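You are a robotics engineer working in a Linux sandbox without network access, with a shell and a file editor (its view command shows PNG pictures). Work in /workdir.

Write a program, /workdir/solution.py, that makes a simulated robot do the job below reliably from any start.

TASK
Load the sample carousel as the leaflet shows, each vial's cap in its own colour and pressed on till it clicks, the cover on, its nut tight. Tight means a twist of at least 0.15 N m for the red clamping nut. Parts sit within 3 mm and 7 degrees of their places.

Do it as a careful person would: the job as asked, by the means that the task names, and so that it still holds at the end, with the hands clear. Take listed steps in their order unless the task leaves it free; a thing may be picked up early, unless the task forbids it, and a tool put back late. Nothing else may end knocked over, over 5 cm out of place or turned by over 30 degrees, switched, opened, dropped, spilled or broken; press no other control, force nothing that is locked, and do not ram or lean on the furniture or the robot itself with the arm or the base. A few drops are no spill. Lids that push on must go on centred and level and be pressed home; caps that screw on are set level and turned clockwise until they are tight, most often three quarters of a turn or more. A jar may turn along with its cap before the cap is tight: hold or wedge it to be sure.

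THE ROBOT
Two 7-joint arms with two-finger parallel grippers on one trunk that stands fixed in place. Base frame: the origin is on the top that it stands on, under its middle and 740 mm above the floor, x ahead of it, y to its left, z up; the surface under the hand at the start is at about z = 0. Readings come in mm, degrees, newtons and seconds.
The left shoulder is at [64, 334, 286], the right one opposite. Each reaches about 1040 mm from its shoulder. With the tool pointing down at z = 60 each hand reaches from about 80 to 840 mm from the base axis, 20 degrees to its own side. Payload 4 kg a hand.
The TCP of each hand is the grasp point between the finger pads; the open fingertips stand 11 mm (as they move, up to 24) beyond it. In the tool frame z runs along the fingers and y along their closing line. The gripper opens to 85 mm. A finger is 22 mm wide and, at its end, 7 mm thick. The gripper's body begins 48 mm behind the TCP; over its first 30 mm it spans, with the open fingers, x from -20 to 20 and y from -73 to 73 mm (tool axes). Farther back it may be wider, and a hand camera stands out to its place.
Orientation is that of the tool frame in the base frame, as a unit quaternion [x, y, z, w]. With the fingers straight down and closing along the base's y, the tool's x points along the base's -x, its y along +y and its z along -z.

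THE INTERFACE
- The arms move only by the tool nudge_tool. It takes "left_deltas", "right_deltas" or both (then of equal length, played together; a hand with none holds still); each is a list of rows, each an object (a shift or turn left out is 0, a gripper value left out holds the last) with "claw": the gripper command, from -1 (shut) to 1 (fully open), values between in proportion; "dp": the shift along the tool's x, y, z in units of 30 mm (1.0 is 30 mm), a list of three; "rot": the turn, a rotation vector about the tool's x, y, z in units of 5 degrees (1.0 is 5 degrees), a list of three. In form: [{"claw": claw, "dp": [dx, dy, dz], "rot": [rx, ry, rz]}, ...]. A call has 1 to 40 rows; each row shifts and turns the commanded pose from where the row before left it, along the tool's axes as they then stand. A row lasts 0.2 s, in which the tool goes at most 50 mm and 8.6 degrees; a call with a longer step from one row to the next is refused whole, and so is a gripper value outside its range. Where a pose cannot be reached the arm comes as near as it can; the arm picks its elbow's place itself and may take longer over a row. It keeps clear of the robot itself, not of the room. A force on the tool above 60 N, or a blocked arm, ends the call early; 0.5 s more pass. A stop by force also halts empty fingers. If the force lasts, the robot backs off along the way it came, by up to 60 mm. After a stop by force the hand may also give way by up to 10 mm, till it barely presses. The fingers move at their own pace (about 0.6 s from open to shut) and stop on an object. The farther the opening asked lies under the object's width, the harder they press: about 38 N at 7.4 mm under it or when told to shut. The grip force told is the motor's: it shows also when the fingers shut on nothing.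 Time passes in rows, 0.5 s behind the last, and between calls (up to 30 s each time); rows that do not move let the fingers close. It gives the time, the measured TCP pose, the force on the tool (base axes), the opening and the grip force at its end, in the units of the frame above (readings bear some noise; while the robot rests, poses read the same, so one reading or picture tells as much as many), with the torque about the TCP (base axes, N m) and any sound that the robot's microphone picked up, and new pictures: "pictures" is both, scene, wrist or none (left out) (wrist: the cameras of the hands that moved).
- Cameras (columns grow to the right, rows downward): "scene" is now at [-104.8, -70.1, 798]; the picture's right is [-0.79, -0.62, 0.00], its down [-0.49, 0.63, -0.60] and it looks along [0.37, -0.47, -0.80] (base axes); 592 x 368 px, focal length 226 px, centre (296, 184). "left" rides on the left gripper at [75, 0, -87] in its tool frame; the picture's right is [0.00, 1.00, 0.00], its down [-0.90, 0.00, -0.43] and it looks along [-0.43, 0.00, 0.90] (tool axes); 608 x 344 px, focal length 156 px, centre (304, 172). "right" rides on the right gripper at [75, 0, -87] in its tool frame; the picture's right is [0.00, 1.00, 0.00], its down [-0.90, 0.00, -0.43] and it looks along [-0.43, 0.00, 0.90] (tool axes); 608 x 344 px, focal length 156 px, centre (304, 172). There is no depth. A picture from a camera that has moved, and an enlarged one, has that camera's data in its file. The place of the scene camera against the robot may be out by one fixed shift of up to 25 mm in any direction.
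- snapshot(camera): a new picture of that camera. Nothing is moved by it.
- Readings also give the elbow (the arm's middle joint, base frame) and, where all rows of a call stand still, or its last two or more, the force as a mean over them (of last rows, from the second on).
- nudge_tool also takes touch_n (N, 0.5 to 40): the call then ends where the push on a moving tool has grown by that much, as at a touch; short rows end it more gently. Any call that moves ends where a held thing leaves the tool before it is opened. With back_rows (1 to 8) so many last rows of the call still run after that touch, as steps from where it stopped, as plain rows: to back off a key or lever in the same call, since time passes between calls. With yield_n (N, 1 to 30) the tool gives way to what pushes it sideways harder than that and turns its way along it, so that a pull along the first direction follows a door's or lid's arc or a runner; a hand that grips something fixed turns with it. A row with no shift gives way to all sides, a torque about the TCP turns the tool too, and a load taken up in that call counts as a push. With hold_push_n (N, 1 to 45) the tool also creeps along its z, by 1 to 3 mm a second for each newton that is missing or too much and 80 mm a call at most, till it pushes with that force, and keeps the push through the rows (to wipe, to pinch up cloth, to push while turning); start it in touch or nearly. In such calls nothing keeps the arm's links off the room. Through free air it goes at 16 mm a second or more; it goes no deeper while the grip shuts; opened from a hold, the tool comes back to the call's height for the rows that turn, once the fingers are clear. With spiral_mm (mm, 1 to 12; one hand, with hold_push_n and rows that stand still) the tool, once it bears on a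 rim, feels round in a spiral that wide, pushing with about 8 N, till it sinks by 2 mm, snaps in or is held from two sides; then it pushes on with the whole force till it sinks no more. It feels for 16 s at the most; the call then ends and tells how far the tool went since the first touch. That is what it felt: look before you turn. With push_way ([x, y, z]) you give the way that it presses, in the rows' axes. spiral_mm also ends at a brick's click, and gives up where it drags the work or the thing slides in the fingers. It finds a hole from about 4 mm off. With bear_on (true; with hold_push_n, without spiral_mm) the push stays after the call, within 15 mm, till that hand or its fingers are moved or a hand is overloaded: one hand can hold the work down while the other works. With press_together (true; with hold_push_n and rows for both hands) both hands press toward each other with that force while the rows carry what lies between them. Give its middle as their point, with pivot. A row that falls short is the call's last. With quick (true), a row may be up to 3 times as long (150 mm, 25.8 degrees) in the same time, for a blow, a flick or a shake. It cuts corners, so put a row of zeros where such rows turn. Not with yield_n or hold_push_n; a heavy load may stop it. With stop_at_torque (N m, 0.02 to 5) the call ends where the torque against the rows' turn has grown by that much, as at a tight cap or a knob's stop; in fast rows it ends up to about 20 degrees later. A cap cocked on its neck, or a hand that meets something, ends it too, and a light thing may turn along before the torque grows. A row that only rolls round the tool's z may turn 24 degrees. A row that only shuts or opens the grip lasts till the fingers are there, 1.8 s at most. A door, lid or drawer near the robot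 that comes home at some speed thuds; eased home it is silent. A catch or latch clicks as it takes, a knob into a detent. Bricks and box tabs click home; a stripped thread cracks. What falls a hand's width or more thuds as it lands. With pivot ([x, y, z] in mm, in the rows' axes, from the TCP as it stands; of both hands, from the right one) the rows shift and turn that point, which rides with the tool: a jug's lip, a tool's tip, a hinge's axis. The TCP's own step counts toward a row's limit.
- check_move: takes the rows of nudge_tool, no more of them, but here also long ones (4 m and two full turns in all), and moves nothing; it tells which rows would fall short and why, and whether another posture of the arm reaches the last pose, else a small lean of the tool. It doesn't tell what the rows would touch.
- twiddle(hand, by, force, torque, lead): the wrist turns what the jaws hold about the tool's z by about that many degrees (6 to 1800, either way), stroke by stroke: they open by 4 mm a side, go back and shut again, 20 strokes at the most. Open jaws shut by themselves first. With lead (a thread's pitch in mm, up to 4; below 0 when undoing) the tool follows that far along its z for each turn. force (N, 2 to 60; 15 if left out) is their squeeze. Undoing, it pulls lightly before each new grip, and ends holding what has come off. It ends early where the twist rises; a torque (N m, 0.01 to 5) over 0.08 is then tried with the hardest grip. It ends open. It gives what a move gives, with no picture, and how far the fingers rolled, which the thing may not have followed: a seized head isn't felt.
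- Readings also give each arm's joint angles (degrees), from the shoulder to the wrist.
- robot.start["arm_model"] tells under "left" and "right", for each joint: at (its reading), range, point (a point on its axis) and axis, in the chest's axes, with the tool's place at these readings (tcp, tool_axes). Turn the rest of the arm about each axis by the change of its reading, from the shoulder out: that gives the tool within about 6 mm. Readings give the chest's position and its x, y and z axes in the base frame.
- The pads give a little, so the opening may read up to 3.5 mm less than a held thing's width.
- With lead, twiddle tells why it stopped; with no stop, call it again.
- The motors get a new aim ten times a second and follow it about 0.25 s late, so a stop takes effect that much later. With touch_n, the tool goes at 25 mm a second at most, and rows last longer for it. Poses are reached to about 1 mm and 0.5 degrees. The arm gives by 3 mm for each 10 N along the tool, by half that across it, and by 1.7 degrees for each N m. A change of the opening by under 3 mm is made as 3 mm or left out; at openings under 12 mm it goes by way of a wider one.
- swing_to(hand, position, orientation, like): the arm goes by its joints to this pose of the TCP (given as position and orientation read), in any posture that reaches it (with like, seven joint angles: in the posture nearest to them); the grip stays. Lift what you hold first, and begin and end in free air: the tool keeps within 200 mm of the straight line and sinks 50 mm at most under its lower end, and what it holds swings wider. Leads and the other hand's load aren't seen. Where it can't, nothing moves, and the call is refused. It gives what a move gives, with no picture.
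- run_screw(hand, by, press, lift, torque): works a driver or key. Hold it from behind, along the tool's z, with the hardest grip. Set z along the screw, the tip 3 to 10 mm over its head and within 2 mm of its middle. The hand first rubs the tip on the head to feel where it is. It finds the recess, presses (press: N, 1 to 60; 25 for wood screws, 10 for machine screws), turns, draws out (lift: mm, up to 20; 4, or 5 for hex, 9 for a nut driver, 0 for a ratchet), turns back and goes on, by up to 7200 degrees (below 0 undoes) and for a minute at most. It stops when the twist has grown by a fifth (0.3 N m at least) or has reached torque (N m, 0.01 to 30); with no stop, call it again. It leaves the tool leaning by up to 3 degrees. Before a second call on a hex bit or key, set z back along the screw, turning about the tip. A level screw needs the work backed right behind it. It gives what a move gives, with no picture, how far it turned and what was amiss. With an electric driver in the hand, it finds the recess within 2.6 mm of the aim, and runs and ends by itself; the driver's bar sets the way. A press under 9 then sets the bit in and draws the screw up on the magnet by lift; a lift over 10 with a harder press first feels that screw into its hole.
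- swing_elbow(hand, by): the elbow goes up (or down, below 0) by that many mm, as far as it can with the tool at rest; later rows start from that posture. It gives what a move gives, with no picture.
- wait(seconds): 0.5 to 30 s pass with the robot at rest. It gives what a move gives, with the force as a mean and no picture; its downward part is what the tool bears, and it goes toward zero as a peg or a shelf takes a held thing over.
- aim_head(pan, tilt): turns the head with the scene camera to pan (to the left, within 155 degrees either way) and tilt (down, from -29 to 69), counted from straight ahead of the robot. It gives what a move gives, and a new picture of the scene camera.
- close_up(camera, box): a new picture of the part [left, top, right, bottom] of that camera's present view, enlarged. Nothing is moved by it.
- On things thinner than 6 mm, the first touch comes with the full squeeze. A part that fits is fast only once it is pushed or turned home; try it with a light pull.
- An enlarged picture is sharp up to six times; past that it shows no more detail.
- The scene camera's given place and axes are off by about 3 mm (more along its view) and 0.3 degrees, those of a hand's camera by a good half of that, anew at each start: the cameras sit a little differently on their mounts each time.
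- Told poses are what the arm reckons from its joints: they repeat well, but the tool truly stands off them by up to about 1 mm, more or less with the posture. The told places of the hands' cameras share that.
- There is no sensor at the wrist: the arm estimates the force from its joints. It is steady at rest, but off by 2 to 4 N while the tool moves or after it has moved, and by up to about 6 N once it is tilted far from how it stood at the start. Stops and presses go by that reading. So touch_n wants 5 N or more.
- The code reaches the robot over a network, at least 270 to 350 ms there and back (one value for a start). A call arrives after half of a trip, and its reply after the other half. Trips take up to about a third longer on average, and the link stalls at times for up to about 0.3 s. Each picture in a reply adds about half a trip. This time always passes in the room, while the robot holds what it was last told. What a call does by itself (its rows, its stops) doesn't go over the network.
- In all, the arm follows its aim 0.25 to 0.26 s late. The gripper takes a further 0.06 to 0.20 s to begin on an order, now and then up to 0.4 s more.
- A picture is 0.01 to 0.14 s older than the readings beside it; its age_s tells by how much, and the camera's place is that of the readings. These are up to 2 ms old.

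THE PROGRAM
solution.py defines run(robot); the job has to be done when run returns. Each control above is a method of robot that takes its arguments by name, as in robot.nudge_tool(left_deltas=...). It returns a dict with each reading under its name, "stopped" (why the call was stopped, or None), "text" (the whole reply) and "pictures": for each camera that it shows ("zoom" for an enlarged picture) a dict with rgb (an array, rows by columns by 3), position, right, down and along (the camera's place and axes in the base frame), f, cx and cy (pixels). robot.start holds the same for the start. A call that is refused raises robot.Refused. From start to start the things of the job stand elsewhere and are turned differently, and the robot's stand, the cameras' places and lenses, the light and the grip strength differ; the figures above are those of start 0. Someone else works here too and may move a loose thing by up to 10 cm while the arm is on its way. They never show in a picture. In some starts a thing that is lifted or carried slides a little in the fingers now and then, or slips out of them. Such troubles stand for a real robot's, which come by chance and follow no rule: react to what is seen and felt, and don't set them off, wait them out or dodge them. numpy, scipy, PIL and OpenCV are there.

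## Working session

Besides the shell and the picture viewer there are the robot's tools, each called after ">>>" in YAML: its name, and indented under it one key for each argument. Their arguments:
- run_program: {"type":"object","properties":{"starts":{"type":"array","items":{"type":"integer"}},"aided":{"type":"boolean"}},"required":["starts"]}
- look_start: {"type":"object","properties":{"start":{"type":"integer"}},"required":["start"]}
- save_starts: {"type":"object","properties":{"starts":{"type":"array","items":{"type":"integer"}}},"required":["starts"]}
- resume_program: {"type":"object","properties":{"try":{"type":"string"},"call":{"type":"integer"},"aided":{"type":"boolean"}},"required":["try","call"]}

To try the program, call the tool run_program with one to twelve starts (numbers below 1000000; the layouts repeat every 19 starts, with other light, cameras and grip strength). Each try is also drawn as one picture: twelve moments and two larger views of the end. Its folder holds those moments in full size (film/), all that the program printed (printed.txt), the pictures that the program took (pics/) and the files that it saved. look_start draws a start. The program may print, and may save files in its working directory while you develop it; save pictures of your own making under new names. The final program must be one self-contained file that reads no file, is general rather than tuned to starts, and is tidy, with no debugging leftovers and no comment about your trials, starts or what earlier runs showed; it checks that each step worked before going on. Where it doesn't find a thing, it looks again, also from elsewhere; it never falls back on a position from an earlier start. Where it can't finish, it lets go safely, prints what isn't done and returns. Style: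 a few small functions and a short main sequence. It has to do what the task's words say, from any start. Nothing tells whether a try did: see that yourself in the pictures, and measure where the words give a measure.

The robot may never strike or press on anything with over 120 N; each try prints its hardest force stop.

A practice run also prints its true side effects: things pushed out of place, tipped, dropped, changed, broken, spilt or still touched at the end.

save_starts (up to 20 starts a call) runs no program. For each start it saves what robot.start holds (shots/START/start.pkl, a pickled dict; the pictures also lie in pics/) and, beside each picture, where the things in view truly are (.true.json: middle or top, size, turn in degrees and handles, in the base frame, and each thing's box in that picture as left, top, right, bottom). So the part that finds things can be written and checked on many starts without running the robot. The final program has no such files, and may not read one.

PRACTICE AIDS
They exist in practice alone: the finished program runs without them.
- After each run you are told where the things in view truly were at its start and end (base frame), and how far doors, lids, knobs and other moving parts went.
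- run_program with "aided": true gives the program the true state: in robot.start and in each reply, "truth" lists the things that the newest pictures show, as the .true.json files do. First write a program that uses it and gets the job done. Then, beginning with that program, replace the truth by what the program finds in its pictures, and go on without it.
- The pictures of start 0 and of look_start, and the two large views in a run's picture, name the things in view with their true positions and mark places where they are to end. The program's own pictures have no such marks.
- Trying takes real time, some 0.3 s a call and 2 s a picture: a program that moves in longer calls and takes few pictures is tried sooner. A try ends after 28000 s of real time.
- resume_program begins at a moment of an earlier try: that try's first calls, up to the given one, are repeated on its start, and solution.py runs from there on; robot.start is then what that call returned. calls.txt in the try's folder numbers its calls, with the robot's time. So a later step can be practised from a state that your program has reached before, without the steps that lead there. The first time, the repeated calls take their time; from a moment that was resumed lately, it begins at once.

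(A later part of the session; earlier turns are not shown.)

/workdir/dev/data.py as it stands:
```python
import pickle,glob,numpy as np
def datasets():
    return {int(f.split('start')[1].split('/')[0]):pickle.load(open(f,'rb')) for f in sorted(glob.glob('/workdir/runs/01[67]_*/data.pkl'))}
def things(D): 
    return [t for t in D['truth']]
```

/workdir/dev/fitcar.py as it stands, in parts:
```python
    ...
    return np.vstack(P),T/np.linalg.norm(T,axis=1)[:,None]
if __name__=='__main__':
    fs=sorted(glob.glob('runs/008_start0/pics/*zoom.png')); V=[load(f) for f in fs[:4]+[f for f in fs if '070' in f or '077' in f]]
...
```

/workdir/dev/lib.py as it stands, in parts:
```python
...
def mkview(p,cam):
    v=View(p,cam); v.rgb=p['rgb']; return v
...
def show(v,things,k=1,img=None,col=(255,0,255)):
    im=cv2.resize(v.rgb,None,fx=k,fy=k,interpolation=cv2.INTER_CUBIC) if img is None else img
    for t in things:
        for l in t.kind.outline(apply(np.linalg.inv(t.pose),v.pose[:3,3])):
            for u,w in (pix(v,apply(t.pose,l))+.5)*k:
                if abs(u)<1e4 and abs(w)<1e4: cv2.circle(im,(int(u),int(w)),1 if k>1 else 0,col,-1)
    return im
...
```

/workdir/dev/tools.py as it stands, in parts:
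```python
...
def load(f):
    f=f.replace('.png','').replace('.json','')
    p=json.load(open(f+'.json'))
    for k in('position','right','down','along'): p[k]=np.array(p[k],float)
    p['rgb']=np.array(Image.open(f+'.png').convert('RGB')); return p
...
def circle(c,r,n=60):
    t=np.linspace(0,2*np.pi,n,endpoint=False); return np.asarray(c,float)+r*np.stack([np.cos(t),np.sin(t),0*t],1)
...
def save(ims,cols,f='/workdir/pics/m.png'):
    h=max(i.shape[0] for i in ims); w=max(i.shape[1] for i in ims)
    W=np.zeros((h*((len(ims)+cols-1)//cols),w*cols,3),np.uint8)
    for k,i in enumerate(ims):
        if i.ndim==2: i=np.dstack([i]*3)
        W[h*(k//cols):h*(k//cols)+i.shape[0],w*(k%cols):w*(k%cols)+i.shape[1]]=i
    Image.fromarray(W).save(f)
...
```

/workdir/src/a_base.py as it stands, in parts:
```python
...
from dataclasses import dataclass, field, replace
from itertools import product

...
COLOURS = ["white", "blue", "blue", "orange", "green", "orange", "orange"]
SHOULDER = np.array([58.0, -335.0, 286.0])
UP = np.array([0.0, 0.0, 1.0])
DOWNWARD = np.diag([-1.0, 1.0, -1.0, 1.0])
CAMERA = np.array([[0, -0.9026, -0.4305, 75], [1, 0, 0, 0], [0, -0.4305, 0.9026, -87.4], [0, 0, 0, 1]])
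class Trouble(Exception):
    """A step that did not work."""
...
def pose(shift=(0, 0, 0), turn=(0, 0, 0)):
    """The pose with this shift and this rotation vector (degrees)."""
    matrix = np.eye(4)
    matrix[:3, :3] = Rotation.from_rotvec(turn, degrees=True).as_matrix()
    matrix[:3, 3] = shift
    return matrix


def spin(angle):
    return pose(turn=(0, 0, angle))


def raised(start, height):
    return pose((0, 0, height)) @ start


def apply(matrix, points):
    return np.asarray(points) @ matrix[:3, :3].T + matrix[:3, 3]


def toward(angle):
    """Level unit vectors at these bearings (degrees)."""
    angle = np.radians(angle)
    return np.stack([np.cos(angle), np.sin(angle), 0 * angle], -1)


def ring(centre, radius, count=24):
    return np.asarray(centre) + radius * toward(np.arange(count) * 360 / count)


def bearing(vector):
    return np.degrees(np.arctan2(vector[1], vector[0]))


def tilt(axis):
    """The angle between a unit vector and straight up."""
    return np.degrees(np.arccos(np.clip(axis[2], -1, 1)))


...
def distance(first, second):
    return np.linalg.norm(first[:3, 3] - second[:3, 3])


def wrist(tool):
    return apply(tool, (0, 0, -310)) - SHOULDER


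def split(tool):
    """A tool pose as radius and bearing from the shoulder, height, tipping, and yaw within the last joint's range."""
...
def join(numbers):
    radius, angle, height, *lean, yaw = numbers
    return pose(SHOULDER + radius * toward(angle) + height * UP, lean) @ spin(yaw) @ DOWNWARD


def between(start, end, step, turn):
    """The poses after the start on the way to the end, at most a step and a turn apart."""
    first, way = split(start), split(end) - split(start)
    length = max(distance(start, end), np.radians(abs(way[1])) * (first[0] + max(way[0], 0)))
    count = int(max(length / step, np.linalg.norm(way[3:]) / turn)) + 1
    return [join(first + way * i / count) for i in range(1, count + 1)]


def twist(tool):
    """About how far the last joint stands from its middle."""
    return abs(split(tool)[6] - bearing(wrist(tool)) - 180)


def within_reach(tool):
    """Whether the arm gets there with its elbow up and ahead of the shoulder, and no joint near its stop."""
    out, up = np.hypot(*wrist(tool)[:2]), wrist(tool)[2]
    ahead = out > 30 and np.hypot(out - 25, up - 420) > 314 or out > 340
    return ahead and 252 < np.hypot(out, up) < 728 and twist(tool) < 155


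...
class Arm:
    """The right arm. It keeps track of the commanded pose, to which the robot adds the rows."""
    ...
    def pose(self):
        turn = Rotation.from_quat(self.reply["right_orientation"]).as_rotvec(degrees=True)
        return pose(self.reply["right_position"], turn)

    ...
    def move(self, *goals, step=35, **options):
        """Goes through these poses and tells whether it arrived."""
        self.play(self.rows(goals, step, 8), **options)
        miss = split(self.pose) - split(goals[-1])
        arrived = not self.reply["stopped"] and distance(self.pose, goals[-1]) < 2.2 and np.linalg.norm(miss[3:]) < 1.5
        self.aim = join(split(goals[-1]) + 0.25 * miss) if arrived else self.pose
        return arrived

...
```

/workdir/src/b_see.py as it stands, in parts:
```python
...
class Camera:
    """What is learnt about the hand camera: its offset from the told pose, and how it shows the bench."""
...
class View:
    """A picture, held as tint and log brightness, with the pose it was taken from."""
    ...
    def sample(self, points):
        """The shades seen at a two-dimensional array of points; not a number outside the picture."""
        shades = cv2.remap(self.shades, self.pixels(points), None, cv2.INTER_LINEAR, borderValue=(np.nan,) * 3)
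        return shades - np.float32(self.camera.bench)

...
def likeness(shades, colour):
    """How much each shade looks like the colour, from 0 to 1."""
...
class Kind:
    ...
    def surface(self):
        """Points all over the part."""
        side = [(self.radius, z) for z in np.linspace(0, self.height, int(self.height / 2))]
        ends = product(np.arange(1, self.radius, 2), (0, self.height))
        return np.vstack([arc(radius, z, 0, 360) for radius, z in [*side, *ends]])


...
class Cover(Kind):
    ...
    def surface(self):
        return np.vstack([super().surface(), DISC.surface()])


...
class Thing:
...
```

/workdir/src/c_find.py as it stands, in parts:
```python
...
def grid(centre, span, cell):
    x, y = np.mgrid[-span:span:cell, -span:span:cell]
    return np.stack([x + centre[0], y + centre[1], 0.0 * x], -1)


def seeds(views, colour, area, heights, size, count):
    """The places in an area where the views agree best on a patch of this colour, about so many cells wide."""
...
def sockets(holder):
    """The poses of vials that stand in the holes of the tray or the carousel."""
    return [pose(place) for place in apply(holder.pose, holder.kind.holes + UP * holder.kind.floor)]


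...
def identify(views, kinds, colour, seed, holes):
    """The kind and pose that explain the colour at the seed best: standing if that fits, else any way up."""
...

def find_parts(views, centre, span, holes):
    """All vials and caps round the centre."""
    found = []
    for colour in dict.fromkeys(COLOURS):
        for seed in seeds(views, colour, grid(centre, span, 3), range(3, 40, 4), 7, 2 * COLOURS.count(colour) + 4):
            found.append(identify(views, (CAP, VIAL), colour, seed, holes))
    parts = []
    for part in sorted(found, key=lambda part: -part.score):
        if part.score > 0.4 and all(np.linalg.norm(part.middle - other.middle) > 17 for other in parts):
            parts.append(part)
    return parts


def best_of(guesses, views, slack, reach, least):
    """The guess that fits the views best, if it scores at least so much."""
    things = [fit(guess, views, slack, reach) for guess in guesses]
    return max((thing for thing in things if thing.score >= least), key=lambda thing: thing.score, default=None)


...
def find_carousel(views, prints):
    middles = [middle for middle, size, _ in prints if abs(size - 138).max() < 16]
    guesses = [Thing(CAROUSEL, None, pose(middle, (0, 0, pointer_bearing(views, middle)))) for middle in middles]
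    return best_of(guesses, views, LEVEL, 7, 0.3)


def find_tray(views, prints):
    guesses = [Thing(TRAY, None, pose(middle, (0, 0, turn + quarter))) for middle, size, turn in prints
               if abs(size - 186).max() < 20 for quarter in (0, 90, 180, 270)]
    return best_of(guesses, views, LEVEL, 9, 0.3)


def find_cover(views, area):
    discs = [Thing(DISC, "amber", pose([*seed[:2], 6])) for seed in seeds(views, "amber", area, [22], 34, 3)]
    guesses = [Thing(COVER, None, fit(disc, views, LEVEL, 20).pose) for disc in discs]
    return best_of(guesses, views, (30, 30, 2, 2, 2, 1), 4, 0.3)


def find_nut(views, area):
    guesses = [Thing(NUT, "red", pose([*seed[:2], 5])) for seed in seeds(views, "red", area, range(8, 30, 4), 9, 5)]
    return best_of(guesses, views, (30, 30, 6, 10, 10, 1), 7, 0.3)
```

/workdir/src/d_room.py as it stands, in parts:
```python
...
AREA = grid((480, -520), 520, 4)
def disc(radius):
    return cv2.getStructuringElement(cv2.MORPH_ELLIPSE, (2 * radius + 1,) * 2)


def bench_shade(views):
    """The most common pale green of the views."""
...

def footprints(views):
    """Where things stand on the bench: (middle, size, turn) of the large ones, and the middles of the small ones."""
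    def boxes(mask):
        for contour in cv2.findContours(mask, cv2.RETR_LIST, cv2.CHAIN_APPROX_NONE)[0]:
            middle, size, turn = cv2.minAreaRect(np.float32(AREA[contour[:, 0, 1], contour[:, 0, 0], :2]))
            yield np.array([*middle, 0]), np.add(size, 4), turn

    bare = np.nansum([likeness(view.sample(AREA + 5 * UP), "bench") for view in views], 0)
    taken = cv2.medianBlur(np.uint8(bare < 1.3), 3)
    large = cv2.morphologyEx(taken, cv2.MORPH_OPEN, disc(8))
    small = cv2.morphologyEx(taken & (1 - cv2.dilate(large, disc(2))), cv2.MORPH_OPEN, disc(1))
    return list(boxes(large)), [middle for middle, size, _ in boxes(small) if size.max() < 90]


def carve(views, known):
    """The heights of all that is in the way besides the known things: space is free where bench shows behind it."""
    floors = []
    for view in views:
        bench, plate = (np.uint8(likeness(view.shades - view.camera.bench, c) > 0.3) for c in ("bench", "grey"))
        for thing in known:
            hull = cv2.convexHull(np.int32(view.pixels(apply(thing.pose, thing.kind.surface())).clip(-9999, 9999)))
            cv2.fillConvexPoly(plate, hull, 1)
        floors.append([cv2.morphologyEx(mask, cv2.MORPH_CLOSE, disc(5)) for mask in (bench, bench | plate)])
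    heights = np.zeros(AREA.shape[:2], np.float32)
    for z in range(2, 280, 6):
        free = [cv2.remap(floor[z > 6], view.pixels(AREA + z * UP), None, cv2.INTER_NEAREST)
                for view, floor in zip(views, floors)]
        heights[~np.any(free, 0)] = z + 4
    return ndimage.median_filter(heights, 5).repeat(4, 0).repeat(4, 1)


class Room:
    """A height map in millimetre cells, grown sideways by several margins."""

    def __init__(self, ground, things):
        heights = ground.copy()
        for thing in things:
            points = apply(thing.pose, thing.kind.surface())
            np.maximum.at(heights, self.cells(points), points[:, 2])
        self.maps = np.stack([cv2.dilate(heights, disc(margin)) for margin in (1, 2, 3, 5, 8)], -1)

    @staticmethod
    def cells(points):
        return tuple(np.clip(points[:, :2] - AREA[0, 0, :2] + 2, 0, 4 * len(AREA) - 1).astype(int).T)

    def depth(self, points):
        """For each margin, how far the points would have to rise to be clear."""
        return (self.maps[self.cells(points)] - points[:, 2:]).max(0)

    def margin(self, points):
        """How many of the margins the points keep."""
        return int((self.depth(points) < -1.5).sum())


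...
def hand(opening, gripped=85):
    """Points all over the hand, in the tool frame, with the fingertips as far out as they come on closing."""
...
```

View /workdir/pics/n.png

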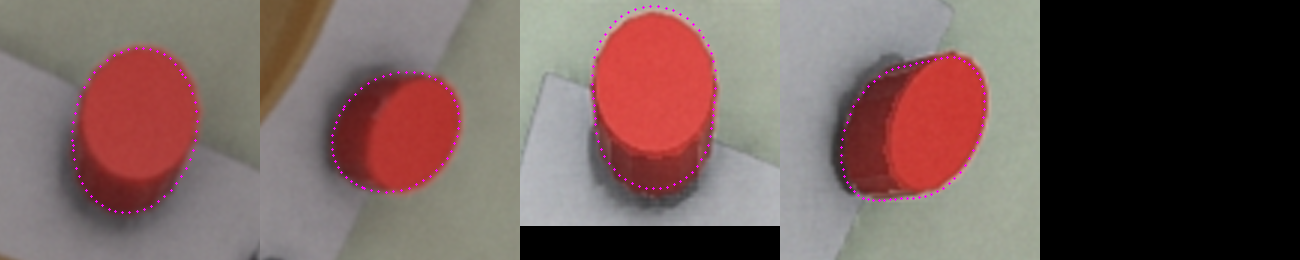

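View /workdir/pics/m.png

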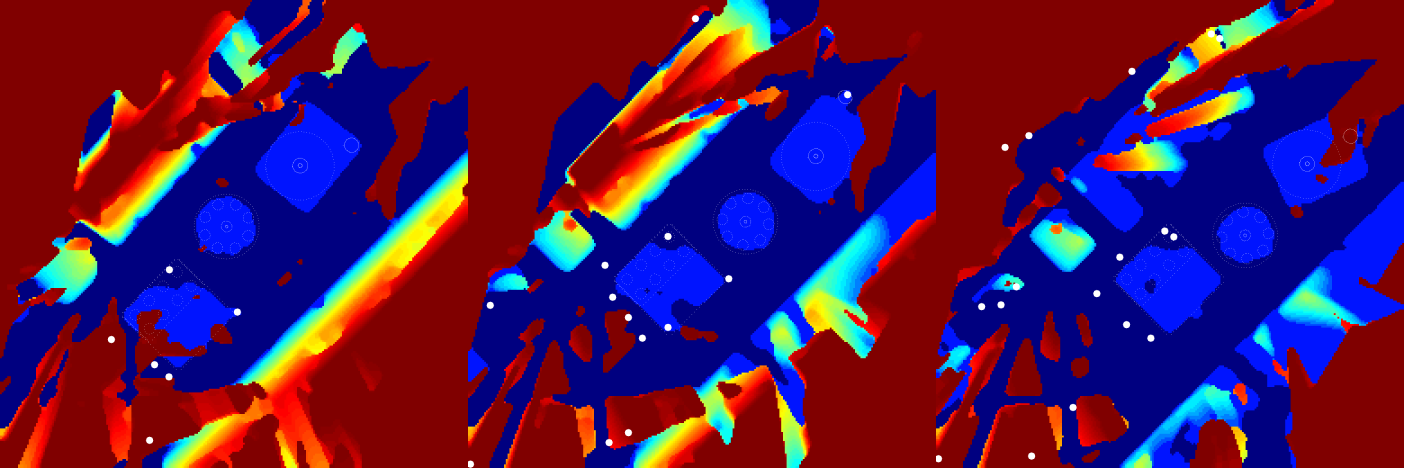

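```bash
cd /workdir && python - <<'E'
s=open('src/d_room.py').read()
i=s.index('def footprints'); j=s.index('class Room')
s=s[:i]+'''def footprints(views):
    """Masks of the area: where large things hide the bench, and where small ones do."""
    bare = np.nansum([likeness(view.sample(AREA + 5 * UP), "bench") for view in views], 0)
    taken = cv2.medianBlur(np.uint8(bare < 1.3), 3)
    large = cv2.morphologyEx(taken, cv2.MORPH_OPEN, disc(8))
    return large, cv2.morphologyEx(taken & (1 - cv2.dilate(large, disc(2))), cv2.MORPH_OPEN, disc(1))


def boxes(mask):
    """The middle, size and turn of each patch in a mask."""
    contours = cv2.findContours(mask, cv2.RETR_LIST, cv2.CHAIN_APPROX_NONE)[0]
    found = [cv2.minAreaRect(np.float32(AREA[line[:, 0, 1], line[:, 0, 0], :2])) for line in contours]
    return [(np.array([*middle, 0]), np.add(size, 4), turn) for middle, size, turn in found]


def surroundings(large, known, back):
    """The height of whatever else is on the bench, taken to rise toward the back as steeply as a leaflet stand."""
    patches, foreign = ndimage.label(large)[0], large > 0
    for thing, reach in known:
        off = np.linalg.norm(AREA - thing.pose[:3, 3], axis=2)
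        foreign &= (patches != patches.flat[off.argmin()]) | (off > reach)
    gaps = ndimage.label(~foreign)[0]
    bench = gaps == np.bincount(gaps[~foreign]).argmax()
    heights = np.float32(6 * (large & bench))
    for step in range(100, 0, -1):
        heights[~bench & ndimage.shift(bench, step * back[:2], order=0)] = min(20 + 7 * step, 280)
    heights[np.linalg.norm(AREA - SHOULDER * (1, 1, 0), axis=2) < 60] = 280
    return heights.repeat(4, 0).repeat(4, 1)


'''+s[j:]
open('src/d_room.py','w').write(s)
s=open('src/c_find.py').read()
i=s.index('def find_parts'); j=s.index('def best_of')
s=s[:i]+'''def find_parts(views, centre, span, holes):
    """The vials and caps round the centre, the surest first."""
    found = [identify(views, (CAP, VIAL), colour, seed, holes) for colour in dict.fromkeys(COLOURS)
             for seed in seeds(views, colour, grid(centre, span, 2), range(3, 40, 4), 10, 7)]
    return distinct(part for part in found if part.score > 0.4)


def distinct(parts):
    """The parts, the surest first, without those that would fill the place of a surer one."""
    kept = []
    for part in sorted(parts, key=lambda part: -part.score):
        if all(np.linalg.norm(part.middle - other.middle) > 17 for other in kept):
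            kept.append(part)
    return kept


'''+s[j:]
open('src/c_find.py','w').write(s)
s=open('src/a_base.py').read()
s=s.replace('from itertools import product','from itertools import combinations, product')
s=s.replace('''def wrist(tool):''','''def upright(place, yaw):
    return pose(place) @ spin(yaw) @ DOWNWARD


def wrist(tool):''')
open('src/a_base.py','w').write(s)
E
cat > src/e_look.py <<'E'


# ---------------------------------------------------------------- looking and travelling

# Where the whole bench is looked at from: radius and bearing from the shoulder, and the hand's turn.
ROUND = [(500, -65, 100), (350, -70, 130), (350, -35, 180), (350, 5, 200), (550, 3, 255), (630, -12, 270),
         (630, -32, 270), (630, -32, 90), (630, -52, 90)]


class Workplace:
    """The arm, and what is known of the things on the bench."""

    def __init__(self, robot):
        self.arm, self.camera = Arm(robot), Camera()
        self.ground = np.zeros((4 * len(AREA),) * 2, np.float32)
        self.carousel = self.tray = self.held = None
        self.loose, self.loaded, self.specks = [], [], []

    def room(self, without=None):
        """The room that is free for the hand."""
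        loaded = [replace(thing, pose=self.carousel.pose @ thing.pose) for thing in self.loaded if thing is not without]
        things = [self.carousel, self.tray, *self.loose, *loaded]
        return Room(self.ground, [thing for thing in things if thing and thing is not without])

    def view(self, points=None):
        return View(self.arm.picture(points), self.camera)

    def travel(self, goal):
        """Takes the hand, and what it holds, to the goal over all that is in the way."""
        cloud, room = hand(self.arm.opening), self.room()
        if self.held:
            cloud = np.vstack([cloud, apply(self.held.pose, self.held.kind.surface()[::5])])
        path = [self.arm.aim, *between(self.arm.aim, goal, 25, 8)]
        needs = [tool[2, 3] + max(0, room.depth(apply(tool, cloud))[-1] + 12) for tool in path]
        path = [raised(tool, z - tool[2, 3]) for tool, z in zip(path, ndimage.maximum_filter1d(needs, 5))]
        legs = [path[:1]] * int(distance(path[0], self.arm.aim) > 8) + [path[1:]]
        for leg in legs + [[goal]] * int(distance(path[-1], goal) > 0.1):
            arrived = self.arm.move(*leg)
            if self.arm.reply["stopped"]:
                raise Trouble(f"the arm was stopped on its way: {self.arm.reply['stopped']}")
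        return arrived

    def lookouts(self, point):
        """Three poses from which the camera sees the point from different sides, clear of the fingers."""
        room, cloud, options = self.room(), hand(85), []
        for side in range(0, 360, 20):
            for away in (140, 190, 240, 300):
                eye = np.array([*point[:2], 255]) + away * toward(side)
                tools = [upright(eye, side + turn) @ pose(-CAMERA[:3, 3]) for turn in (100, -100)]
                tools = [tool for tool in tools if within_reach(tool) and room.depth(apply(tool, cloud))[-1] < -15]
                if tools:
                    options.append((toward(side), away, min(tools, key=twist)))
                    break

        def merit(trio):
            spread = min(np.linalg.norm(first[0] - second[0]) for first, second in combinations(trio, 2))
            return spread - sum(away / 600 + twist(tool) / 2000 for _, away, tool in trio)

        if len(options) < 3:
            raise Trouble("a place is out of sight")
        tools = sorted((tool for *_, tool in max(combinations(options, 3), key=merit)), key=lambda tool: split(tool)[6])
        return tools[::1 if split(self.arm.aim)[6] < split(tools[1])[6] else -1]

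    def look_at(self, point, span):
        """Views of what is round the point, from three sides."""
        views = []
        for tool in self.lookouts(point):
            self.travel(tool)
            views.append(self.view(np.vstack([ring([*point[:2], z], span) for z in (0, 45)])))
        return views

    def look_round(self):
        """Views of the whole bench from high up."""
        views = []
        self.travel(raised(self.arm.aim, min(330 - self.arm.aim[2, 3], 80)))
        for radius, angle, turn in ROUND:
            self.travel(upright(SHOULDER + radius * toward(angle) + 44 * UP, angle + turn))
            views.append(self.view())
        return views

    def calibrate(self):
        """Looks at the carousel with the hand turned four ways, which tells how the camera sits."""
        middle, views = self.carousel.pose[:3, 3], []
        for turn in (45, 135, 225, 315):
            self.travel(upright(middle + 170 * UP, bearing(middle - SHOULDER) + turn) @ pose((-40, 0, 0)))
            views.append(self.view(np.vstack([ring(middle + 24 * UP, 92), middle + 104 * UP])))
        for reach in (6, 2):
            self.carousel = fit(self.carousel, views, LEVEL, reach, calibrate=True)
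        return self.carousel.score > 0.7

    def explore(self):
        """Finds the carousel, the tray and the cover, and maps what else is on the bench."""
        views = self.look_round()
        self.camera.bench, self.camera.offset = bench_shade(views), pose()
        large, small = footprints(views)
        self.carousel, self.tray = find_carousel(views, boxes(large)), find_tray(views, boxes(large))
        if not (self.carousel and self.tray and self.calibrate()):
            raise Trouble("the carousel and the tray were not both found")
        self.tray, cover = fit(self.tray, views, LEVEL, 4), find_cover(views, AREA)
        if not cover:
            raise Trouble("the cover was not found")
        self.ground = surroundings(large, [(self.carousel, 85), (self.tray, 135), (cover, 175)], self.tray.pose[:3, 1])
        self.loose = [cover]
        self.specks = [middle for middle, size, _ in boxes(small) if size.max() < 90]
        return views
E
cat > dev/collect.py <<'E'

def log(*a): print(*a,file=open('log.txt','a'))
def run(robot):
    import pickle
    np.set_printoptions(suppress=True,precision=2,linewidth=170)
    robot.nudge_tool(left_deltas=[{'dp':[0,1,-.3]}]*5)
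    w=Workplace(robot); D={'looks':[]}; pics=[]; orig=w.arm.picture
    def picture(points=None):
        p=dict(orig(points)); p['tool']=w.arm.pose; pics.append(p); log(np.round(split(w.arm.pose)[[0,1,2,6]]),np.round(w.arm.reply['right_joint angles']),round(p['f'])); return p
    w.arm.picture=picture
    try:
        V=w.explore(); D['wide']=pics[:9]; D['car']=pics[9:13]; D['offset']=w.camera.offset; D['bench']=w.camera.bench; D['tray']=w.tray.pose; D['carousel']=w.carousel.pose; D['ground']=w.ground[::4,::4]; D['specks']=w.specks
        log('car',w.carousel.score,'tray',w.tray.score,'cover',w.loose[0].pose[:3,3],w.loose[0].score)
        nut=find_nut(V,grid(w.loose[0].pose[:3,3],240,3)); log('nut',nut and (nut.pose[:3,3],nut.score))
        spots=list(apply(w.tray.pose,[(-48,48,0),(48,48,0),(48,-48,0),(-48,-48,0)]))
        for s in sorted(w.specks,key=lambda s:np.linalg.norm(s-w.tray.pose[:3,3])):
            if np.linalg.norm(s-w.tray.pose[:3,3])<240 and all(np.linalg.norm(s-o)>62 for o in spots): spots.append(s)
        for s in spots:
            w.look_at(s,85); D['looks'].append((s,pics[-3:]))
        if nut:
            w.look_at(nut.pose[:3,3],50); D['nut']=(nut.pose,pics[-3:])
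    except Trouble as e: print('trouble',e); D['pics']=pics
    D['truth']=robot.start['truth']
    pickle.dump(D,open('data.pkl','wb'))
E
cat src/*.py dev/collect.py > solution.py
cat > /tmp/a.py <<'E'
exec(open('/workdir/dev/lib.py').read())
ims=[]
for s in (10,13,37):
    D=pickle.load(open(f'runs/019_start{s}/data.pkl','rb')); cam=Camera(); V=[mkview(p,cam) for p in D['wide']]
    cam.bench=bench_shade(V); large,small=footprints(V); big=boxes(large)
    c=find_carousel(V,big); tr=find_tray(V,big); cv=find_cover(V,AREA)
    H=surroundings(large,[(c,85),(tr,135),(cv,175)],tr.pose[:3,1]); H=Room(H,[c,tr,cv]).maps[...,0]
    im=cv2.applyColorMap(np.uint8(np.sqrt(H/280)*255),cv2.COLORMAP_JET)[...,::-1].copy()
    for m,_,_ in boxes(small): cv2.circle(im,tuple(int(x[0]) for x in Room.cells(m[None]))[::-1],8,(255,255,255),-1)
    ims.append(cv2.resize(im[::-1,::-1],None,fx=.4,fy=.4,interpolation=cv2.INTER_AREA))
save(ims,3)
E
OMP_NUM_THREADS=1 python /tmp/a.py 2>&1 | grep -v Warn
```

```text
(no output)
```

View /workdir/pics/m.png

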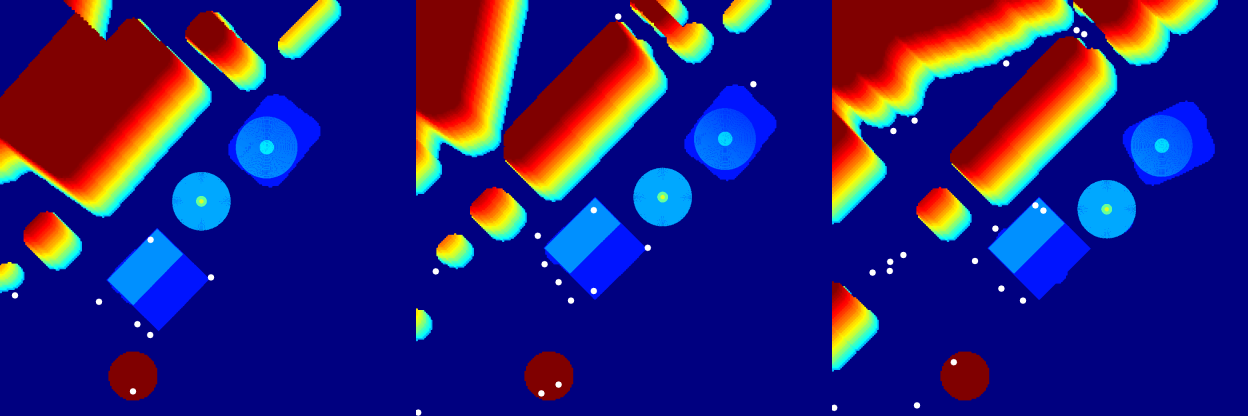

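>>> run_program:
  starts: [38,43,44,48,49,51,53,45]
  aided: true

```text
start 38: the program ran to its end; ended at 209 s after 91 calls; force stops 0; side effects: none; picture: runs/020_start38/film.png
truly, at the start (base frame, mm): sample carousel middle [504.0, -626.0, 50.0], turned 150.0 degrees; white vial middle [377.0, -419.0, 30.0], turned -45.0 degrees; blue vial middle [351.0, -285.0, 24.0], turned 137.0 degrees; blue vial middle [408.0, -450.0, 30.0], turned -45.0 degrees; orange vial middle [346.0, -388.0, 30.0], turned -45.0 degrees; green vial middle [472.0, -449.0, 30.0], turned -45.0 degrees; orange vial middle [249.0, -393.0, 24.0], turned 33.0 degrees; orange vial middle [441.0, -418.0, 30.0], turned -45.0 degrees; carousel cover middle [700.0, -765.0, 23.0], turned 123.0 degrees; white snap cap middle [374.0, -484.0, 12.0], turned 135.0 degrees; blue snap cap middle [259.0, -481.0, 6.0], turned -140.0 degrees; blue snap cap middle [327.0, -346.0, 6.0], turned -160.0 degrees; orange snap cap middle [312.0, -540.0, 6.0], turned 5.0 degrees; green snap cap middle [372.0, -553.0, 12.0], turned 90.0 degrees; orange snap cap middle [300.0, -443.0, 12.0], turned -23.0 degrees; orange snap cap middle [405.0, -515.0, 12.0], turned 135.0 degrees
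truly, at the end (base frame, mm): sample carousel middle [504.0, -626.0, 50.0], turned 150.0 degrees; white vial middle [377.0, -419.0, 30.0], turned -45.0 degrees; blue vial middle [351.0, -285.0, 24.0], turned 137.0 degrees; blue vial middle [408.0, -450.0, 30.0], turned -45.0 degrees; orange vial middle [346.0, -388.0, 30.0], turned -45.0 degrees; green vial middle [472.0, -449.0, 30.0], turned -45.0 degrees; orange vial middle [249.0, -393.0, 24.0], turned 33.0 degrees; orange vial middle [441.0, -418.0, 30.0], turned -45.0 degrees; carousel cover middle [700.0, -765.0, 23.0], turned 123.0 degrees; white snap cap middle [374.0, -484.0, 12.0], turned 135.0 degrees; blue snap cap middle [259.0, -481.0, 6.0], turned -140.0 degrees; blue snap cap middle [327.0, -346.0, 6.0], turned -160.0 degrees; orange snap cap middle [312.0, -540.0, 6.0], turned 5.0 degrees; green snap cap middle [372.0, -553.0, 12.0], turned 90.0 degrees; orange snap cap middle [300.0, -443.0, 12.0], turned -23.0 degrees; orange snap cap middle [405.0, -515.0, 12.0], turned 135.0 degrees

start 43: the program ran to its end; ended at 172 s after 79 calls; force stops 0; side effects: none; picture: runs/020_start43/film.png
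truly, at the start (base frame, mm): sample carousel middle [512.0, -629.0, 50.0], turned 36.0 degrees; white vial middle [255.0, -406.0, 24.0], turned 54.0 degrees; blue vial middle [378.0, -356.0, 30.0], turned -45.0 degrees; blue vial middle [408.0, -450.0, 30.0], turned -45.0 degrees; orange vial middle [346.0, -388.0, 30.0], turned -45.0 degrees; green vial middle [516.0, -410.0, 11.0], turned -48.0 degrees; orange vial middle [302.0, -359.0, 24.0], turned -38.0 degrees; orange vial middle [441.0, -418.0, 30.0], turned -45.0 degrees; carousel cover middle [670.0, -761.0, 23.0], turned 124.0 degrees; white snap cap middle [374.0, -484.0, 12.0], turned 135.0 degrees; blue snap cap middle [256.0, -467.0, 10.0], turned 105.0 degrees; blue snap cap middle [356.0, -294.0, 6.0], turned 87.0 degrees; orange snap cap middle [343.0, -515.0, 12.0], turned 135.0 degrees; green snap cap middle [365.0, -559.0, 12.0], turned 73.0 degrees; orange snap cap middle [312.0, -422.0, 12.0], turned 135.0 degrees; orange snap cap middle [405.0, -515.0, 12.0], turned 135.0 degrees
truly, at the end (base frame, mm): sample carousel middle [512.0, -629.0, 50.0], turned 36.0 degrees; white vial middle [255.0, -406.0, 24.0], turned 54.0 degrees; blue vial middle [378.0, -356.0, 30.0], turned -45.0 degrees; blue vial middle [408.0, -450.0, 30.0], turned -45.0 degrees; orange vial middle [346.0, -388.0, 30.0], turned -45.0 degrees; green vial middle [516.0, -410.0, 11.0], turned -48.0 degrees; orange vial middle [302.0, -359.0, 24.0], turned -38.0 degrees; orange vial middle [441.0, -418.0, 30.0], turned -45.0 degrees; carousel cover middle [670.0, -761.0, 23.0], turned 124.0 degrees; white snap cap middle [374.0, -484.0, 12.0], turned 135.0 degrees; blue snap cap middle [256.0, -467.0, 10.0],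 turned 105.0 degrees; blue snap cap middle [356.0, -294.0, 6.0], turned 87.0 degrees; orange snap cap middle [343.0, -515.0, 12.0], turned 135.0 degrees; green snap cap middle [365.0, -559.0, 12.0], turned 73.0 degrees; orange snap cap middle [312.0, -422.0, 12.0], turned 135.0 degrees; orange snap cap middle [405.0, -515.0, 12.0], turned 135.0 degrees

start 44: the program ran to its end; ended at 193 s after 85 calls; force stops 0; side effects: none; picture: runs/020_start44/film.png
truly, at the start (base frame, mm): sample carousel middle [513.0, -617.0, 50.0], turned -143.0 degrees; white vial middle [377.0, -419.0, 30.0], turned -45.0 degrees; blue vial middle [378.0, -356.0, 30.0], turned -45.0 degrees; blue vial middle [408.0, -450.0, 30.0], turned -45.0 degrees; orange vial middle [346.0, -388.0, 30.0], turned -45.0 degrees; green vial middle [510.0, -404.0, 11.0], turned 139.0 degrees; orange vial middle [409.0, -387.0, 30.0], turned -45.0 degrees; orange vial middle [282.0, -369.0, 24.0], turned 135.0 degrees; carousel cover middle [686.0, -756.0, 23.0], turned 125.0 degrees; white snap cap middle [350.0, -495.0, 12.0], turned 46.0 degrees; blue snap cap middle [298.0, -526.0, 6.0], turned -144.0 degrees; blue snap cap middle [313.0, -326.0, 6.0], turned 94.0 degrees; orange snap cap middle [380.0, -558.0, 12.0], turned -93.0 degrees; green snap cap middle [247.0, -476.0, 6.0], turned 4.0 degrees; orange snap cap middle [312.0, -422.0, 12.0], turned 135.0 degrees; orange snap cap middle [241.0, -408.0, 6.0], turned 7.0 degrees
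truly, at the end (base frame, mm): sample carousel middle [513.0, -617.0, 50.0], turned -143.0 degrees; white vial middle [377.0, -419.0, 30.0], turned -45.0 degrees; blue vial middle [378.0, -356.0, 30.0], turned -45.0 degrees; blue vial middle [408.0, -450.0, 30.0], turned -45.0 degrees; orange vial middle [346.0, -388.0, 30.0], turned -45.0 degrees; green vial middle [510.0, -404.0, 11.0], turned 139.0 degrees; orange vial middle [409.0, -387.0, 30.0], turned -45.0 degrees; orange vial middle [282.0, -369.0, 24.0], turned 135.0 degrees; carousel cover middle [686.0, -756.0, 23.0], turned 125.0 degrees; white snap cap middle [350.0, -495.0, 12.0], turned 46.0 degrees; blue snap cap middle [298.0, -526.0, 6.0], turned -144.0 degrees; blue snap cap middle [313.0, -326.0, 6.0], turned 94.0 degrees; orange snap cap middle [380.0, -558.0, 12.0], turned -93.0 degrees; green snap cap middle [247.0, -476.0, 6.0], turned 4.0 degrees; orange snap cap middle [312.0, -422.0, 12.0], turned 135.0 degrees; orange snap cap middle [241.0, -408.0, 6.0], turned 7.0 degrees

start 48: the program ran to its end; ended at 192 s after 80 calls; force stops 0; side effects: none; picture: runs/020_start48/film.png
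truly, at the start (base frame, mm): sample carousel middle [489.0, -503.0, 50.0], turned -114.0 degrees; white vial middle [282.0, -215.0, 24.0], turned 90.0 degrees; blue vial middle [299.0, -302.0, 30.0], turned -44.0 degrees; blue vial middle [330.0, -396.0, 30.0], turned -44.0 degrees; orange vial middle [267.0, -335.0, 30.0], turned -44.0 degrees; green vial middle [394.0, -394.0, 30.0], turned -44.0 degrees; orange vial middle [331.0, -332.0, 30.0], turned -44.0 degrees; orange vial middle [362.0, -363.0, 30.0], turned -44.0 degrees; carousel cover middle [627.0, -668.0, 23.0], turned 141.0 degrees; white snap cap middle [297.0, -430.0, 12.0], turned 136.0 degrees; blue snap cap middle [203.0, -400.0, 12.0], turned 136.0 degrees; blue snap cap middle [190.0, -346.0, 6.0], turned 47.0 degrees; orange snap cap middle [307.0, -525.0, 9.0], turned 158.0 degrees; green snap cap middle [163.0, -377.0, 6.0], turned 45.0 degrees; orange snap cap middle [246.0, -250.0, 6.0], turned 46.0 degrees; orange snap cap middle [328.0, -461.0, 12.0], turned 136.0 degrees
truly, at the end (base frame, mm): sample carousel middle [489.0, -503.0, 50.0], turned -114.0 degrees; white vial middle [282.0, -215.0, 24.0], turned 90.0 degrees; blue vial middle [299.0, -302.0, 30.0], turned -44.0 degrees; blue vial middle [330.0, -396.0, 30.0], turned -44.0 degrees; orange vial middle [267.0, -335.0, 30.0], turned -44.0 degrees; green vial middle [394.0, -394.0, 30.0], turned -44.0 degrees; orange vial middle [331.0, -332.0, 30.0], turned -44.0 degrees; orange vial middle [362.0, -363.0, 30.0], turned -44.0 degrees; carousel cover middle [627.0, -668.0, 23.0], turned 141.0 degrees; white snap cap middle [297.0, -430.0, 12.0], turned 136.0 degrees; blue snap cap middle [203.0, -400.0, 12.0],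 turned 136.0 degrees; blue snap cap middle [190.0, -346.0, 6.0], turned 47.0 degrees; orange snap cap middle [307.0, -525.0, 9.0], turned 158.0 degrees; green snap cap middle [163.0, -377.0, 6.0], turned 45.0 degrees; orange snap cap middle [246.0, -250.0, 6.0], turned 46.0 degrees; orange snap cap middle [328.0, -461.0, 12.0], turned 136.0 degrees

start 49: the program ran to its end; ended at 171 s after 79 calls; force stops 0; side effects: none; picture: runs/020_start49/film.png
truly, at the start (base frame, mm): sample carousel middle [465.0, -665.0, 50.0], turned -125.0 degrees; white vial middle [377.0, -419.0, 30.0], turned -45.0 degrees; blue vial middle [425.0, -317.0, 11.0], turned 138.0 degrees; blue vial middle [408.0, -450.0, 30.0], turned -45.0 degrees; orange vial middle [345.0, -309.0, 24.0], turned 117.0 degrees; green vial middle [472.0, -449.0, 30.0], turned -45.0 degrees; orange vial middle [307.0, -333.0, 24.0], turned 126.0 degrees; orange vial middle [441.0, -418.0, 30.0], turned -45.0 degrees; carousel cover middle [663.0, -762.0, 23.0], turned 143.0 degrees; white snap cap middle [374.0, -484.0, 12.0], turned 135.0 degrees; blue snap cap middle [281.0, -453.0, 12.0], turned 135.0 degrees; blue snap cap middle [343.0, -453.0, 12.0], turned 135.0 degrees; orange snap cap middle [357.0, -552.0, 12.0], turned -132.0 degrees; green snap cap middle [302.0, -511.0, 11.0], turned 95.0 degrees; orange snap cap middle [291.0, -404.0, 11.0], turned -84.0 degrees; orange snap cap middle [405.0, -516.0, 12.0], turned 135.0 degrees
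truly, at the end (base frame, mm): sample carousel middle [465.0, -665.0, 50.0], turned -125.0 degrees; white vial middle [377.0, -419.0, 30.0], turned -45.0 degrees; blue vial middle [425.0, -317.0, 11.0], turned 138.0 degrees; blue vial middle [408.0, -450.0, 30.0], turned -45.0 degrees; orange vial middle [345.0, -309.0, 24.0], turned 117.0 degrees; green vial middle [472.0, -449.0, 30.0], turned -45.0 degrees; orange vial middle [307.0, -333.0, 24.0], turned 126.0 degrees; orange vial middle [441.0, -418.0, 30.0], turned -45.0 degrees; carousel cover middle [663.0, -762.0, 23.0], turned 143.0 degrees; white snap cap middle [374.0, -484.0, 12.0], turned 135.0 degrees; blue snap cap middle [281.0, -453.0, 12.0], turned 135.0 degrees; blue snap cap middle [343.0, -453.0, 12.0], turned 135.0 degrees; orange snap cap middle [357.0, -552.0, 12.0], turned -132.0 degrees; green snap cap middle [302.0, -511.0, 11.0], turned 95.0 degrees; orange snap cap middle [291.0, -404.0, 11.0], turned -84.0 degrees; orange snap cap middle [405.0, -516.0, 12.0], turned 135.0 degrees

start 51: the program ran to its end; ended at 203 s after 87 calls; force stops 0; side effects: none; picture: runs/020_start51/film.png
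truly, at the start (base frame, mm): sample carousel middle [502.0, -623.0, 50.0], turned -51.0 degrees; white vial middle [377.0, -419.0, 30.0], turned -45.0 degrees; blue vial middle [295.0, -361.0, 24.0], turned 176.0 degrees; blue vial middle [414.0, -502.0, 27.0], turned 97.0 degrees; orange vial middle [346.0, -388.0, 30.0], turned -45.0 degrees; green vial middle [471.0, -449.0, 30.0], turned -45.0 degrees; orange vial middle [412.0, -307.0, 11.0], turned 132.0 degrees; orange vial middle [441.0, -418.0, 30.0], turned -45.0 degrees; carousel cover middle [648.0, -771.0, 23.0], turned 141.0 degrees; white snap cap middle [374.0, -484.0, 12.0], turned 135.0 degrees; blue snap cap middle [244.0, -446.0, 9.0], turned -22.0 degrees; blue snap cap middle [344.0, -331.0, 6.0], turned 45.0 degrees; orange snap cap middle [378.0, -579.0, 10.0], turned 14.0 degrees; green snap cap middle [312.0, -484.0, 12.0], turned 135.0 degrees; orange snap cap middle [312.0, -422.0, 12.0], turned 135.0 degrees; orange snap cap middle [250.0, -391.0, 6.0], turned 125.0 degrees
truly, at the end (base frame, mm): sample carousel middle [502.0, -623.0, 50.0], turned -51.0 degrees; white vial middle [377.0, -419.0, 30.0], turned -45.0 degrees; blue vial middle [295.0, -361.0, 24.0], turned 176.0 degrees; blue vial middle [414.0, -502.0, 27.0], turned 97.0 degrees; orange vial middle [346.0, -388.0, 30.0], turned -45.0 degrees; green vial middle [471.0, -449.0, 30.0], turned -45.0 degrees; orange vial middle [412.0, -307.0, 11.0], turned 132.0 degrees; orange vial middle [441.0, -418.0, 30.0], turned -45.0 degrees; carousel cover middle [648.0, -771.0, 23.0], turned 141.0 degrees; white snap cap middle [374.0, -484.0, 12.0], turned 135.0 degrees; blue snap cap middle [244.0, -446.0, 9.0], turned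 -22.0 degrees; blue snap cap middle [344.0, -331.0, 6.0], turned 45.0 degrees; orange snap cap middle [378.0, -579.0, 10.0], turned 14.0 degrees; green snap cap middle [312.0, -484.0, 12.0], turned 135.0 degrees; orange snap cap middle [312.0, -422.0, 12.0], turned 135.0 degrees; orange snap cap middle [250.0, -391.0, 6.0], turned 125.0 degrees

start 53: the program ran to its end; ended at 197 s after 86 calls; force stops 0; side effects: none; picture: runs/020_start53/film.png
truly, at the start (base frame, mm): sample carousel middle [506.0, -622.0, 50.0], turned -48.0 degrees; white vial middle [377.0, -419.0, 30.0], turned -45.0 degrees; blue vial middle [290.0, -376.0, 11.0], turned 38.0 degrees; blue vial middle [408.0, -450.0, 30.0], turned -45.0 degrees; orange vial middle [305.0, -461.0, 30.0], turned -170.0 degrees; green vial middle [472.0, -449.0, 30.0], turned -45.0 degrees; orange vial middle [358.0, -308.0, 24.0], turned 36.0 degrees; orange vial middle [441.0, -418.0, 30.0], turned -45.0 degrees; carousel cover middle [637.0, -782.0, 23.0], turned 139.0 degrees; white snap cap middle [374.0, -484.0, 12.0], turned 135.0 degrees; blue snap cap middle [252.0, -470.0, 9.0], turned 83.0 degrees; blue snap cap middle [332.0, -340.0, 6.0], turned -134.0 degrees; orange snap cap middle [322.0, -532.0, 11.0], turned 114.0 degrees; green snap cap middle [382.0, -580.0, 9.0], turned 13.0 degrees; orange snap cap middle [439.0, -482.0, 13.0], turned -124.0 degrees; orange snap cap middle [405.0, -515.0, 12.0], turned 135.0 degrees
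truly, at the end (base frame, mm): sample carousel middle [506.0, -622.0, 50.0], turned -48.0 degrees; white vial middle [377.0, -419.0, 30.0], turned -45.0 degrees; blue vial middle [290.0, -376.0, 11.0], turned 38.0 degrees; blue vial middle [408.0, -450.0, 30.0], turned -45.0 degrees; orange vial middle [305.0, -461.0, 30.0], turned -170.0 degrees; green vial middle [472.0, -449.0, 30.0], turned -45.0 degrees; orange vial middle [358.0, -308.0, 24.0], turned 36.0 degrees; orange vial middle [441.0, -418.0, 30.0], turned -45.0 degrees; carousel cover middle [637.0, -782.0, 23.0], turned 139.0 degrees; white snap cap middle [374.0, -484.0, 12.0], turned 135.0 degrees; blue snap cap middle [252.0, -470.0, 9.0], turned 83.0 degrees; blue snap cap middle [332.0, -340.0, 6.0], turned -134.0 degrees; orange snap cap middle [322.0, -532.0, 11.0], turned 114.0 degrees; green snap cap middle [382.0, -580.0, 9.0], turned 13.0 degrees; orange snap cap middle [439.0, -482.0, 13.0], turned -124.0 degrees; orange snap cap middle [405.0, -515.0, 12.0], turned 135.0 degrees

start 45: the program ran to its end; ended at 169 s after 79 calls; force stops 0; side effects: none; picture: runs/020_start45/film.png
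truly, at the start (base frame, mm): sample carousel middle [531.0, -600.0, 50.0], turned -47.0 degrees; white vial middle [377.0, -419.0, 30.0], turned -45.0 degrees; blue vial middle [378.0, -356.0, 30.0], turned -45.0 degrees; blue vial middle [408.0, -450.0, 30.0], turned -45.0 degrees; orange vial middle [354.0, -319.0, 24.0], turned 104.0 degrees; green vial middle [472.0, -449.0, 30.0], turned -45.0 degrees; orange vial middle [275.0, -371.0, 24.0], turned 81.0 degrees; orange vial middle [441.0, -418.0, 30.0], turned -45.0 degrees; carousel cover middle [679.0, -739.0, 23.0], turned 146.0 degrees; white snap cap middle [374.0, -484.0, 12.0], turned 135.0 degrees; blue snap cap middle [374.0, -596.0, 6.0], turned -106.0 degrees; blue snap cap middle [343.0, -453.0, 12.0], turned 135.0 degrees; orange snap cap middle [343.0, -515.0, 12.0], turned 135.0 degrees; green snap cap middle [253.0, -443.0, 10.0], turned 1.0 degrees; orange snap cap middle [312.0, -422.0, 12.0], turned 135.0 degrees; orange snap cap middle [405.0, -515.0, 12.0], turned 135.0 degrees
truly, at the end (base frame, mm): sample carousel middle [531.0, -600.0, 50.0], turned -47.0 degrees; white vial middle [377.0, -419.0, 30.0], turned -45.0 degrees; blue vial middle [378.0, -356.0, 30.0], turned -45.0 degrees; blue vial middle [408.0, -450.0, 30.0], turned -45.0 degrees; orange vial middle [354.0, -319.0, 24.0], turned 104.0 degrees; green vial middle [472.0, -449.0, 30.0], turned -45.0 degrees; orange vial middle [275.0, -371.0, 24.0], turned 81.0 degrees; orange vial middle [441.0, -418.0, 30.0], turned -45.0 degrees; carousel cover middle [679.0, -739.0, 23.0], turned 146.0 degrees; white snap cap middle [374.0, -484.0, 12.0], turned 135.0 degrees; blue snap cap middle [374.0, -596.0, 6.0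], turned -106.0 degrees; blue snap cap middle [343.0, -453.0, 12.0], turned 135.0 degrees; orange snap cap middle [343.0, -515.0, 12.0], turned 135.0 degrees; green snap cap middle [253.0, -443.0, 10.0], turned 1.0 degrees; orange snap cap middle [312.0, -422.0, 12.0], turned 135.0 degrees; orange snap cap middle [405.0, -515.0, 12.0], turned 135.0 degrees
```

```bash
cd /workdir
grep -h -E '^(car|nut)' runs/020*/log.txt | cut -c1-110; cat > dev/evalfind.py <<'E'
exec(open('/workdir/dev/lib.py').read())
import time,warnings; warnings.simplefilter('ignore')
def load(s):
    D=pickle.load(open(glob.glob(f'/workdir/runs/020_start{s}/data.pkl')[0],'rb')); cam=Camera(D['offset'],D['bench'])
    D['tr']=Thing(TRAY,None,D['tray']); D['V']=[(c,[mkview(p,cam) for p in ps]) for c,ps in D['looks']]; D['cam']=cam; return D
def ev(s):
    D=load(s); t0=time.time(); P=[]
    for c,V in D['V']: P+=find_parts(V,c,80,sockets(D['tr']))
    P=distinct(P); out=''; used=set(); errs={'vial':[],'cap':[]}
    for t in D['truth']:
        if 'vial' not in t['name'] and 'cap' not in t['name']: continue
        n=t['name'].replace('snap ',''); m=[p for p in P if p.name==n and np.linalg.norm(p.middle-t['centre'])<15]
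        if not m: out+=f'\n {s} MISS {n} {t["centre"]} {t["tilt"]}'; continue
        p=m[0]; used.add(id(p)); e=p.middle-t['centre']; dt=tilt(p.pose[:3,2])-t['tilt']; errs[p.kind.name].append([*e,dt,p.score])
        if np.linalg.norm(e)>2.3 or abs(dt)>5 or p.score<.6: out+=f'\n {s} off {n} {t["centre"]} tilt {t["tilt"]} {e.round(1)} {dt:.0f} {p.score:.2f}'
    for p in P:
        if id(p) not in used: out+=f'\n {s} FALSE {p.name} {p.middle.round()} {tilt(p.pose[:3,2]):.0f} {p.score:.2f}'
    return out,errs,time.time()-t0,[(p.kind.name,p.kind.band,p.colour,p.pose,p.score) for p in P]
if __name__=='__main__':
    from multiprocessing import Pool
    S=[int(a) for a in sys.argv[1:]] or [38,43,44,45,48,49,51,53]; R=Pool(2).map(ev,S)
    L=''.join(r[0] for r in R).strip().split('\n'); print('\n'.join(L[:28])); print(len(L),'lines; time',np.mean([r[2] for r in R]).round())
    for k in ('vial','cap'):
        e=np.array(sum((r[1][k] for r in R),[])); print(k,len(e),'median',np.median(e,0),'mad*1.5',1.5*np.median(abs(e-np.median(e,0)),0))
    pickle.dump(dict(zip(S,[r[3] for r in R])),open('/tmp/found.pkl','wb'))
E
OMP_NUM_THREADS=1 python dev/evalfind.py 38 51; cat > /tmp/a.py <<'E'
exec(open('/workdir/dev/evalfind.py').read().split("if __name__")[0])
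F=pickle.load(open('/tmp/found.pkl','rb')); s=int(sys.argv[1]); D=load(s)
P=[Thing(replace(VIAL if k=='vial' else CAP,band=b),c,p,sc) for k,b,c,p,sc in F[s]]
save([show(v,P) for i in sys.argv[2:] for v in D['V'][int(i)][1]],3)
E
OMP_NUM_THREADS=1 python /tmp/a.py 51 0 1 2
```

```text
car 0.987713838639809 tray 0.7179989102865402 cover [ 703.32 -765.36   -0.43] 0.7953166497638912
nut (array([ 755.98, -865.55,    9.29]), np.float64(0.6078253265483584))
car 0.9909038922781618 tray 0.7596447698601135 cover [ 672.49 -761.74   -0.41] 0.7922762024737031
nut (array([ 721.06, -873.15,    9.78]), np.float64(0.7909568087068249))
car 0.9862541198730771 tray 0.7108965703006339 cover [ 687.47 -758.95   -1.01] 0.7326273962614885
nut (array([ 755.42, -848.34,    7.17]), np.float64(0.506466632758339))
car 0.9923444253954418 tray 0.750045020725432 cover [ 680.85 -739.87   -0.42] 0.8837502230750829
nut (array([ 737.15, -847.84,    5.84]), np.float64(0.6745651217310857))
car 0.986967838150005 tray 0.6323973933409096 cover [ 628.16 -668.35   -0.43] 0.705232129697863
nut (array([ 673.37, -779.5 ,    8.28]), np.float64(0.5549348230912476))
car 0.9820372125117124 tray 0.6272887391973287 cover [ 665.7  -764.13   -0.45] 0.6483960434410856
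nut (array([ 750.22, -870.42,    8.96]), np.float64(0.6362226862740691))
car 0.9833409608295264 tray 0.6370784615412498 cover [ 650.46 -773.9    -0.18] 0.640427868131836
nut (array([ 778.49, -834.57,    3.25]), np.float64(0.46369261380793164))
car 0.9845275598927854 tray 0.7277450308814372 cover [ 638.18 -783.15    0.43] 0.757096482877746
nut (array([ 762.29, -854.21,    1.09]), np.float64(0.5055060459674742))
38 off orange cap [312.0, -540.0, 6.0] tilt 0 [ 0.1  1.4 -0. ] 176 0.99
 38 off green cap [372.0, -553.0, 12.0] tilt 0 [ 0.4  0.1 -1.7] 178 0.99
 38 FALSE white cap [ 509. -366.    9.] 87 0.41
3 lines; time 75.0
vial 14 median [-0.15  0.36 -0.59  0.15  0.7 ] mad*1.5 [0.53 0.34 0.03 0.15 0.08]
cap 14 median [ 0.04  0.11 -0.39  1.57  0.98] mad*1.5 [0.29 0.42 0.76 0.67 0.01]
```

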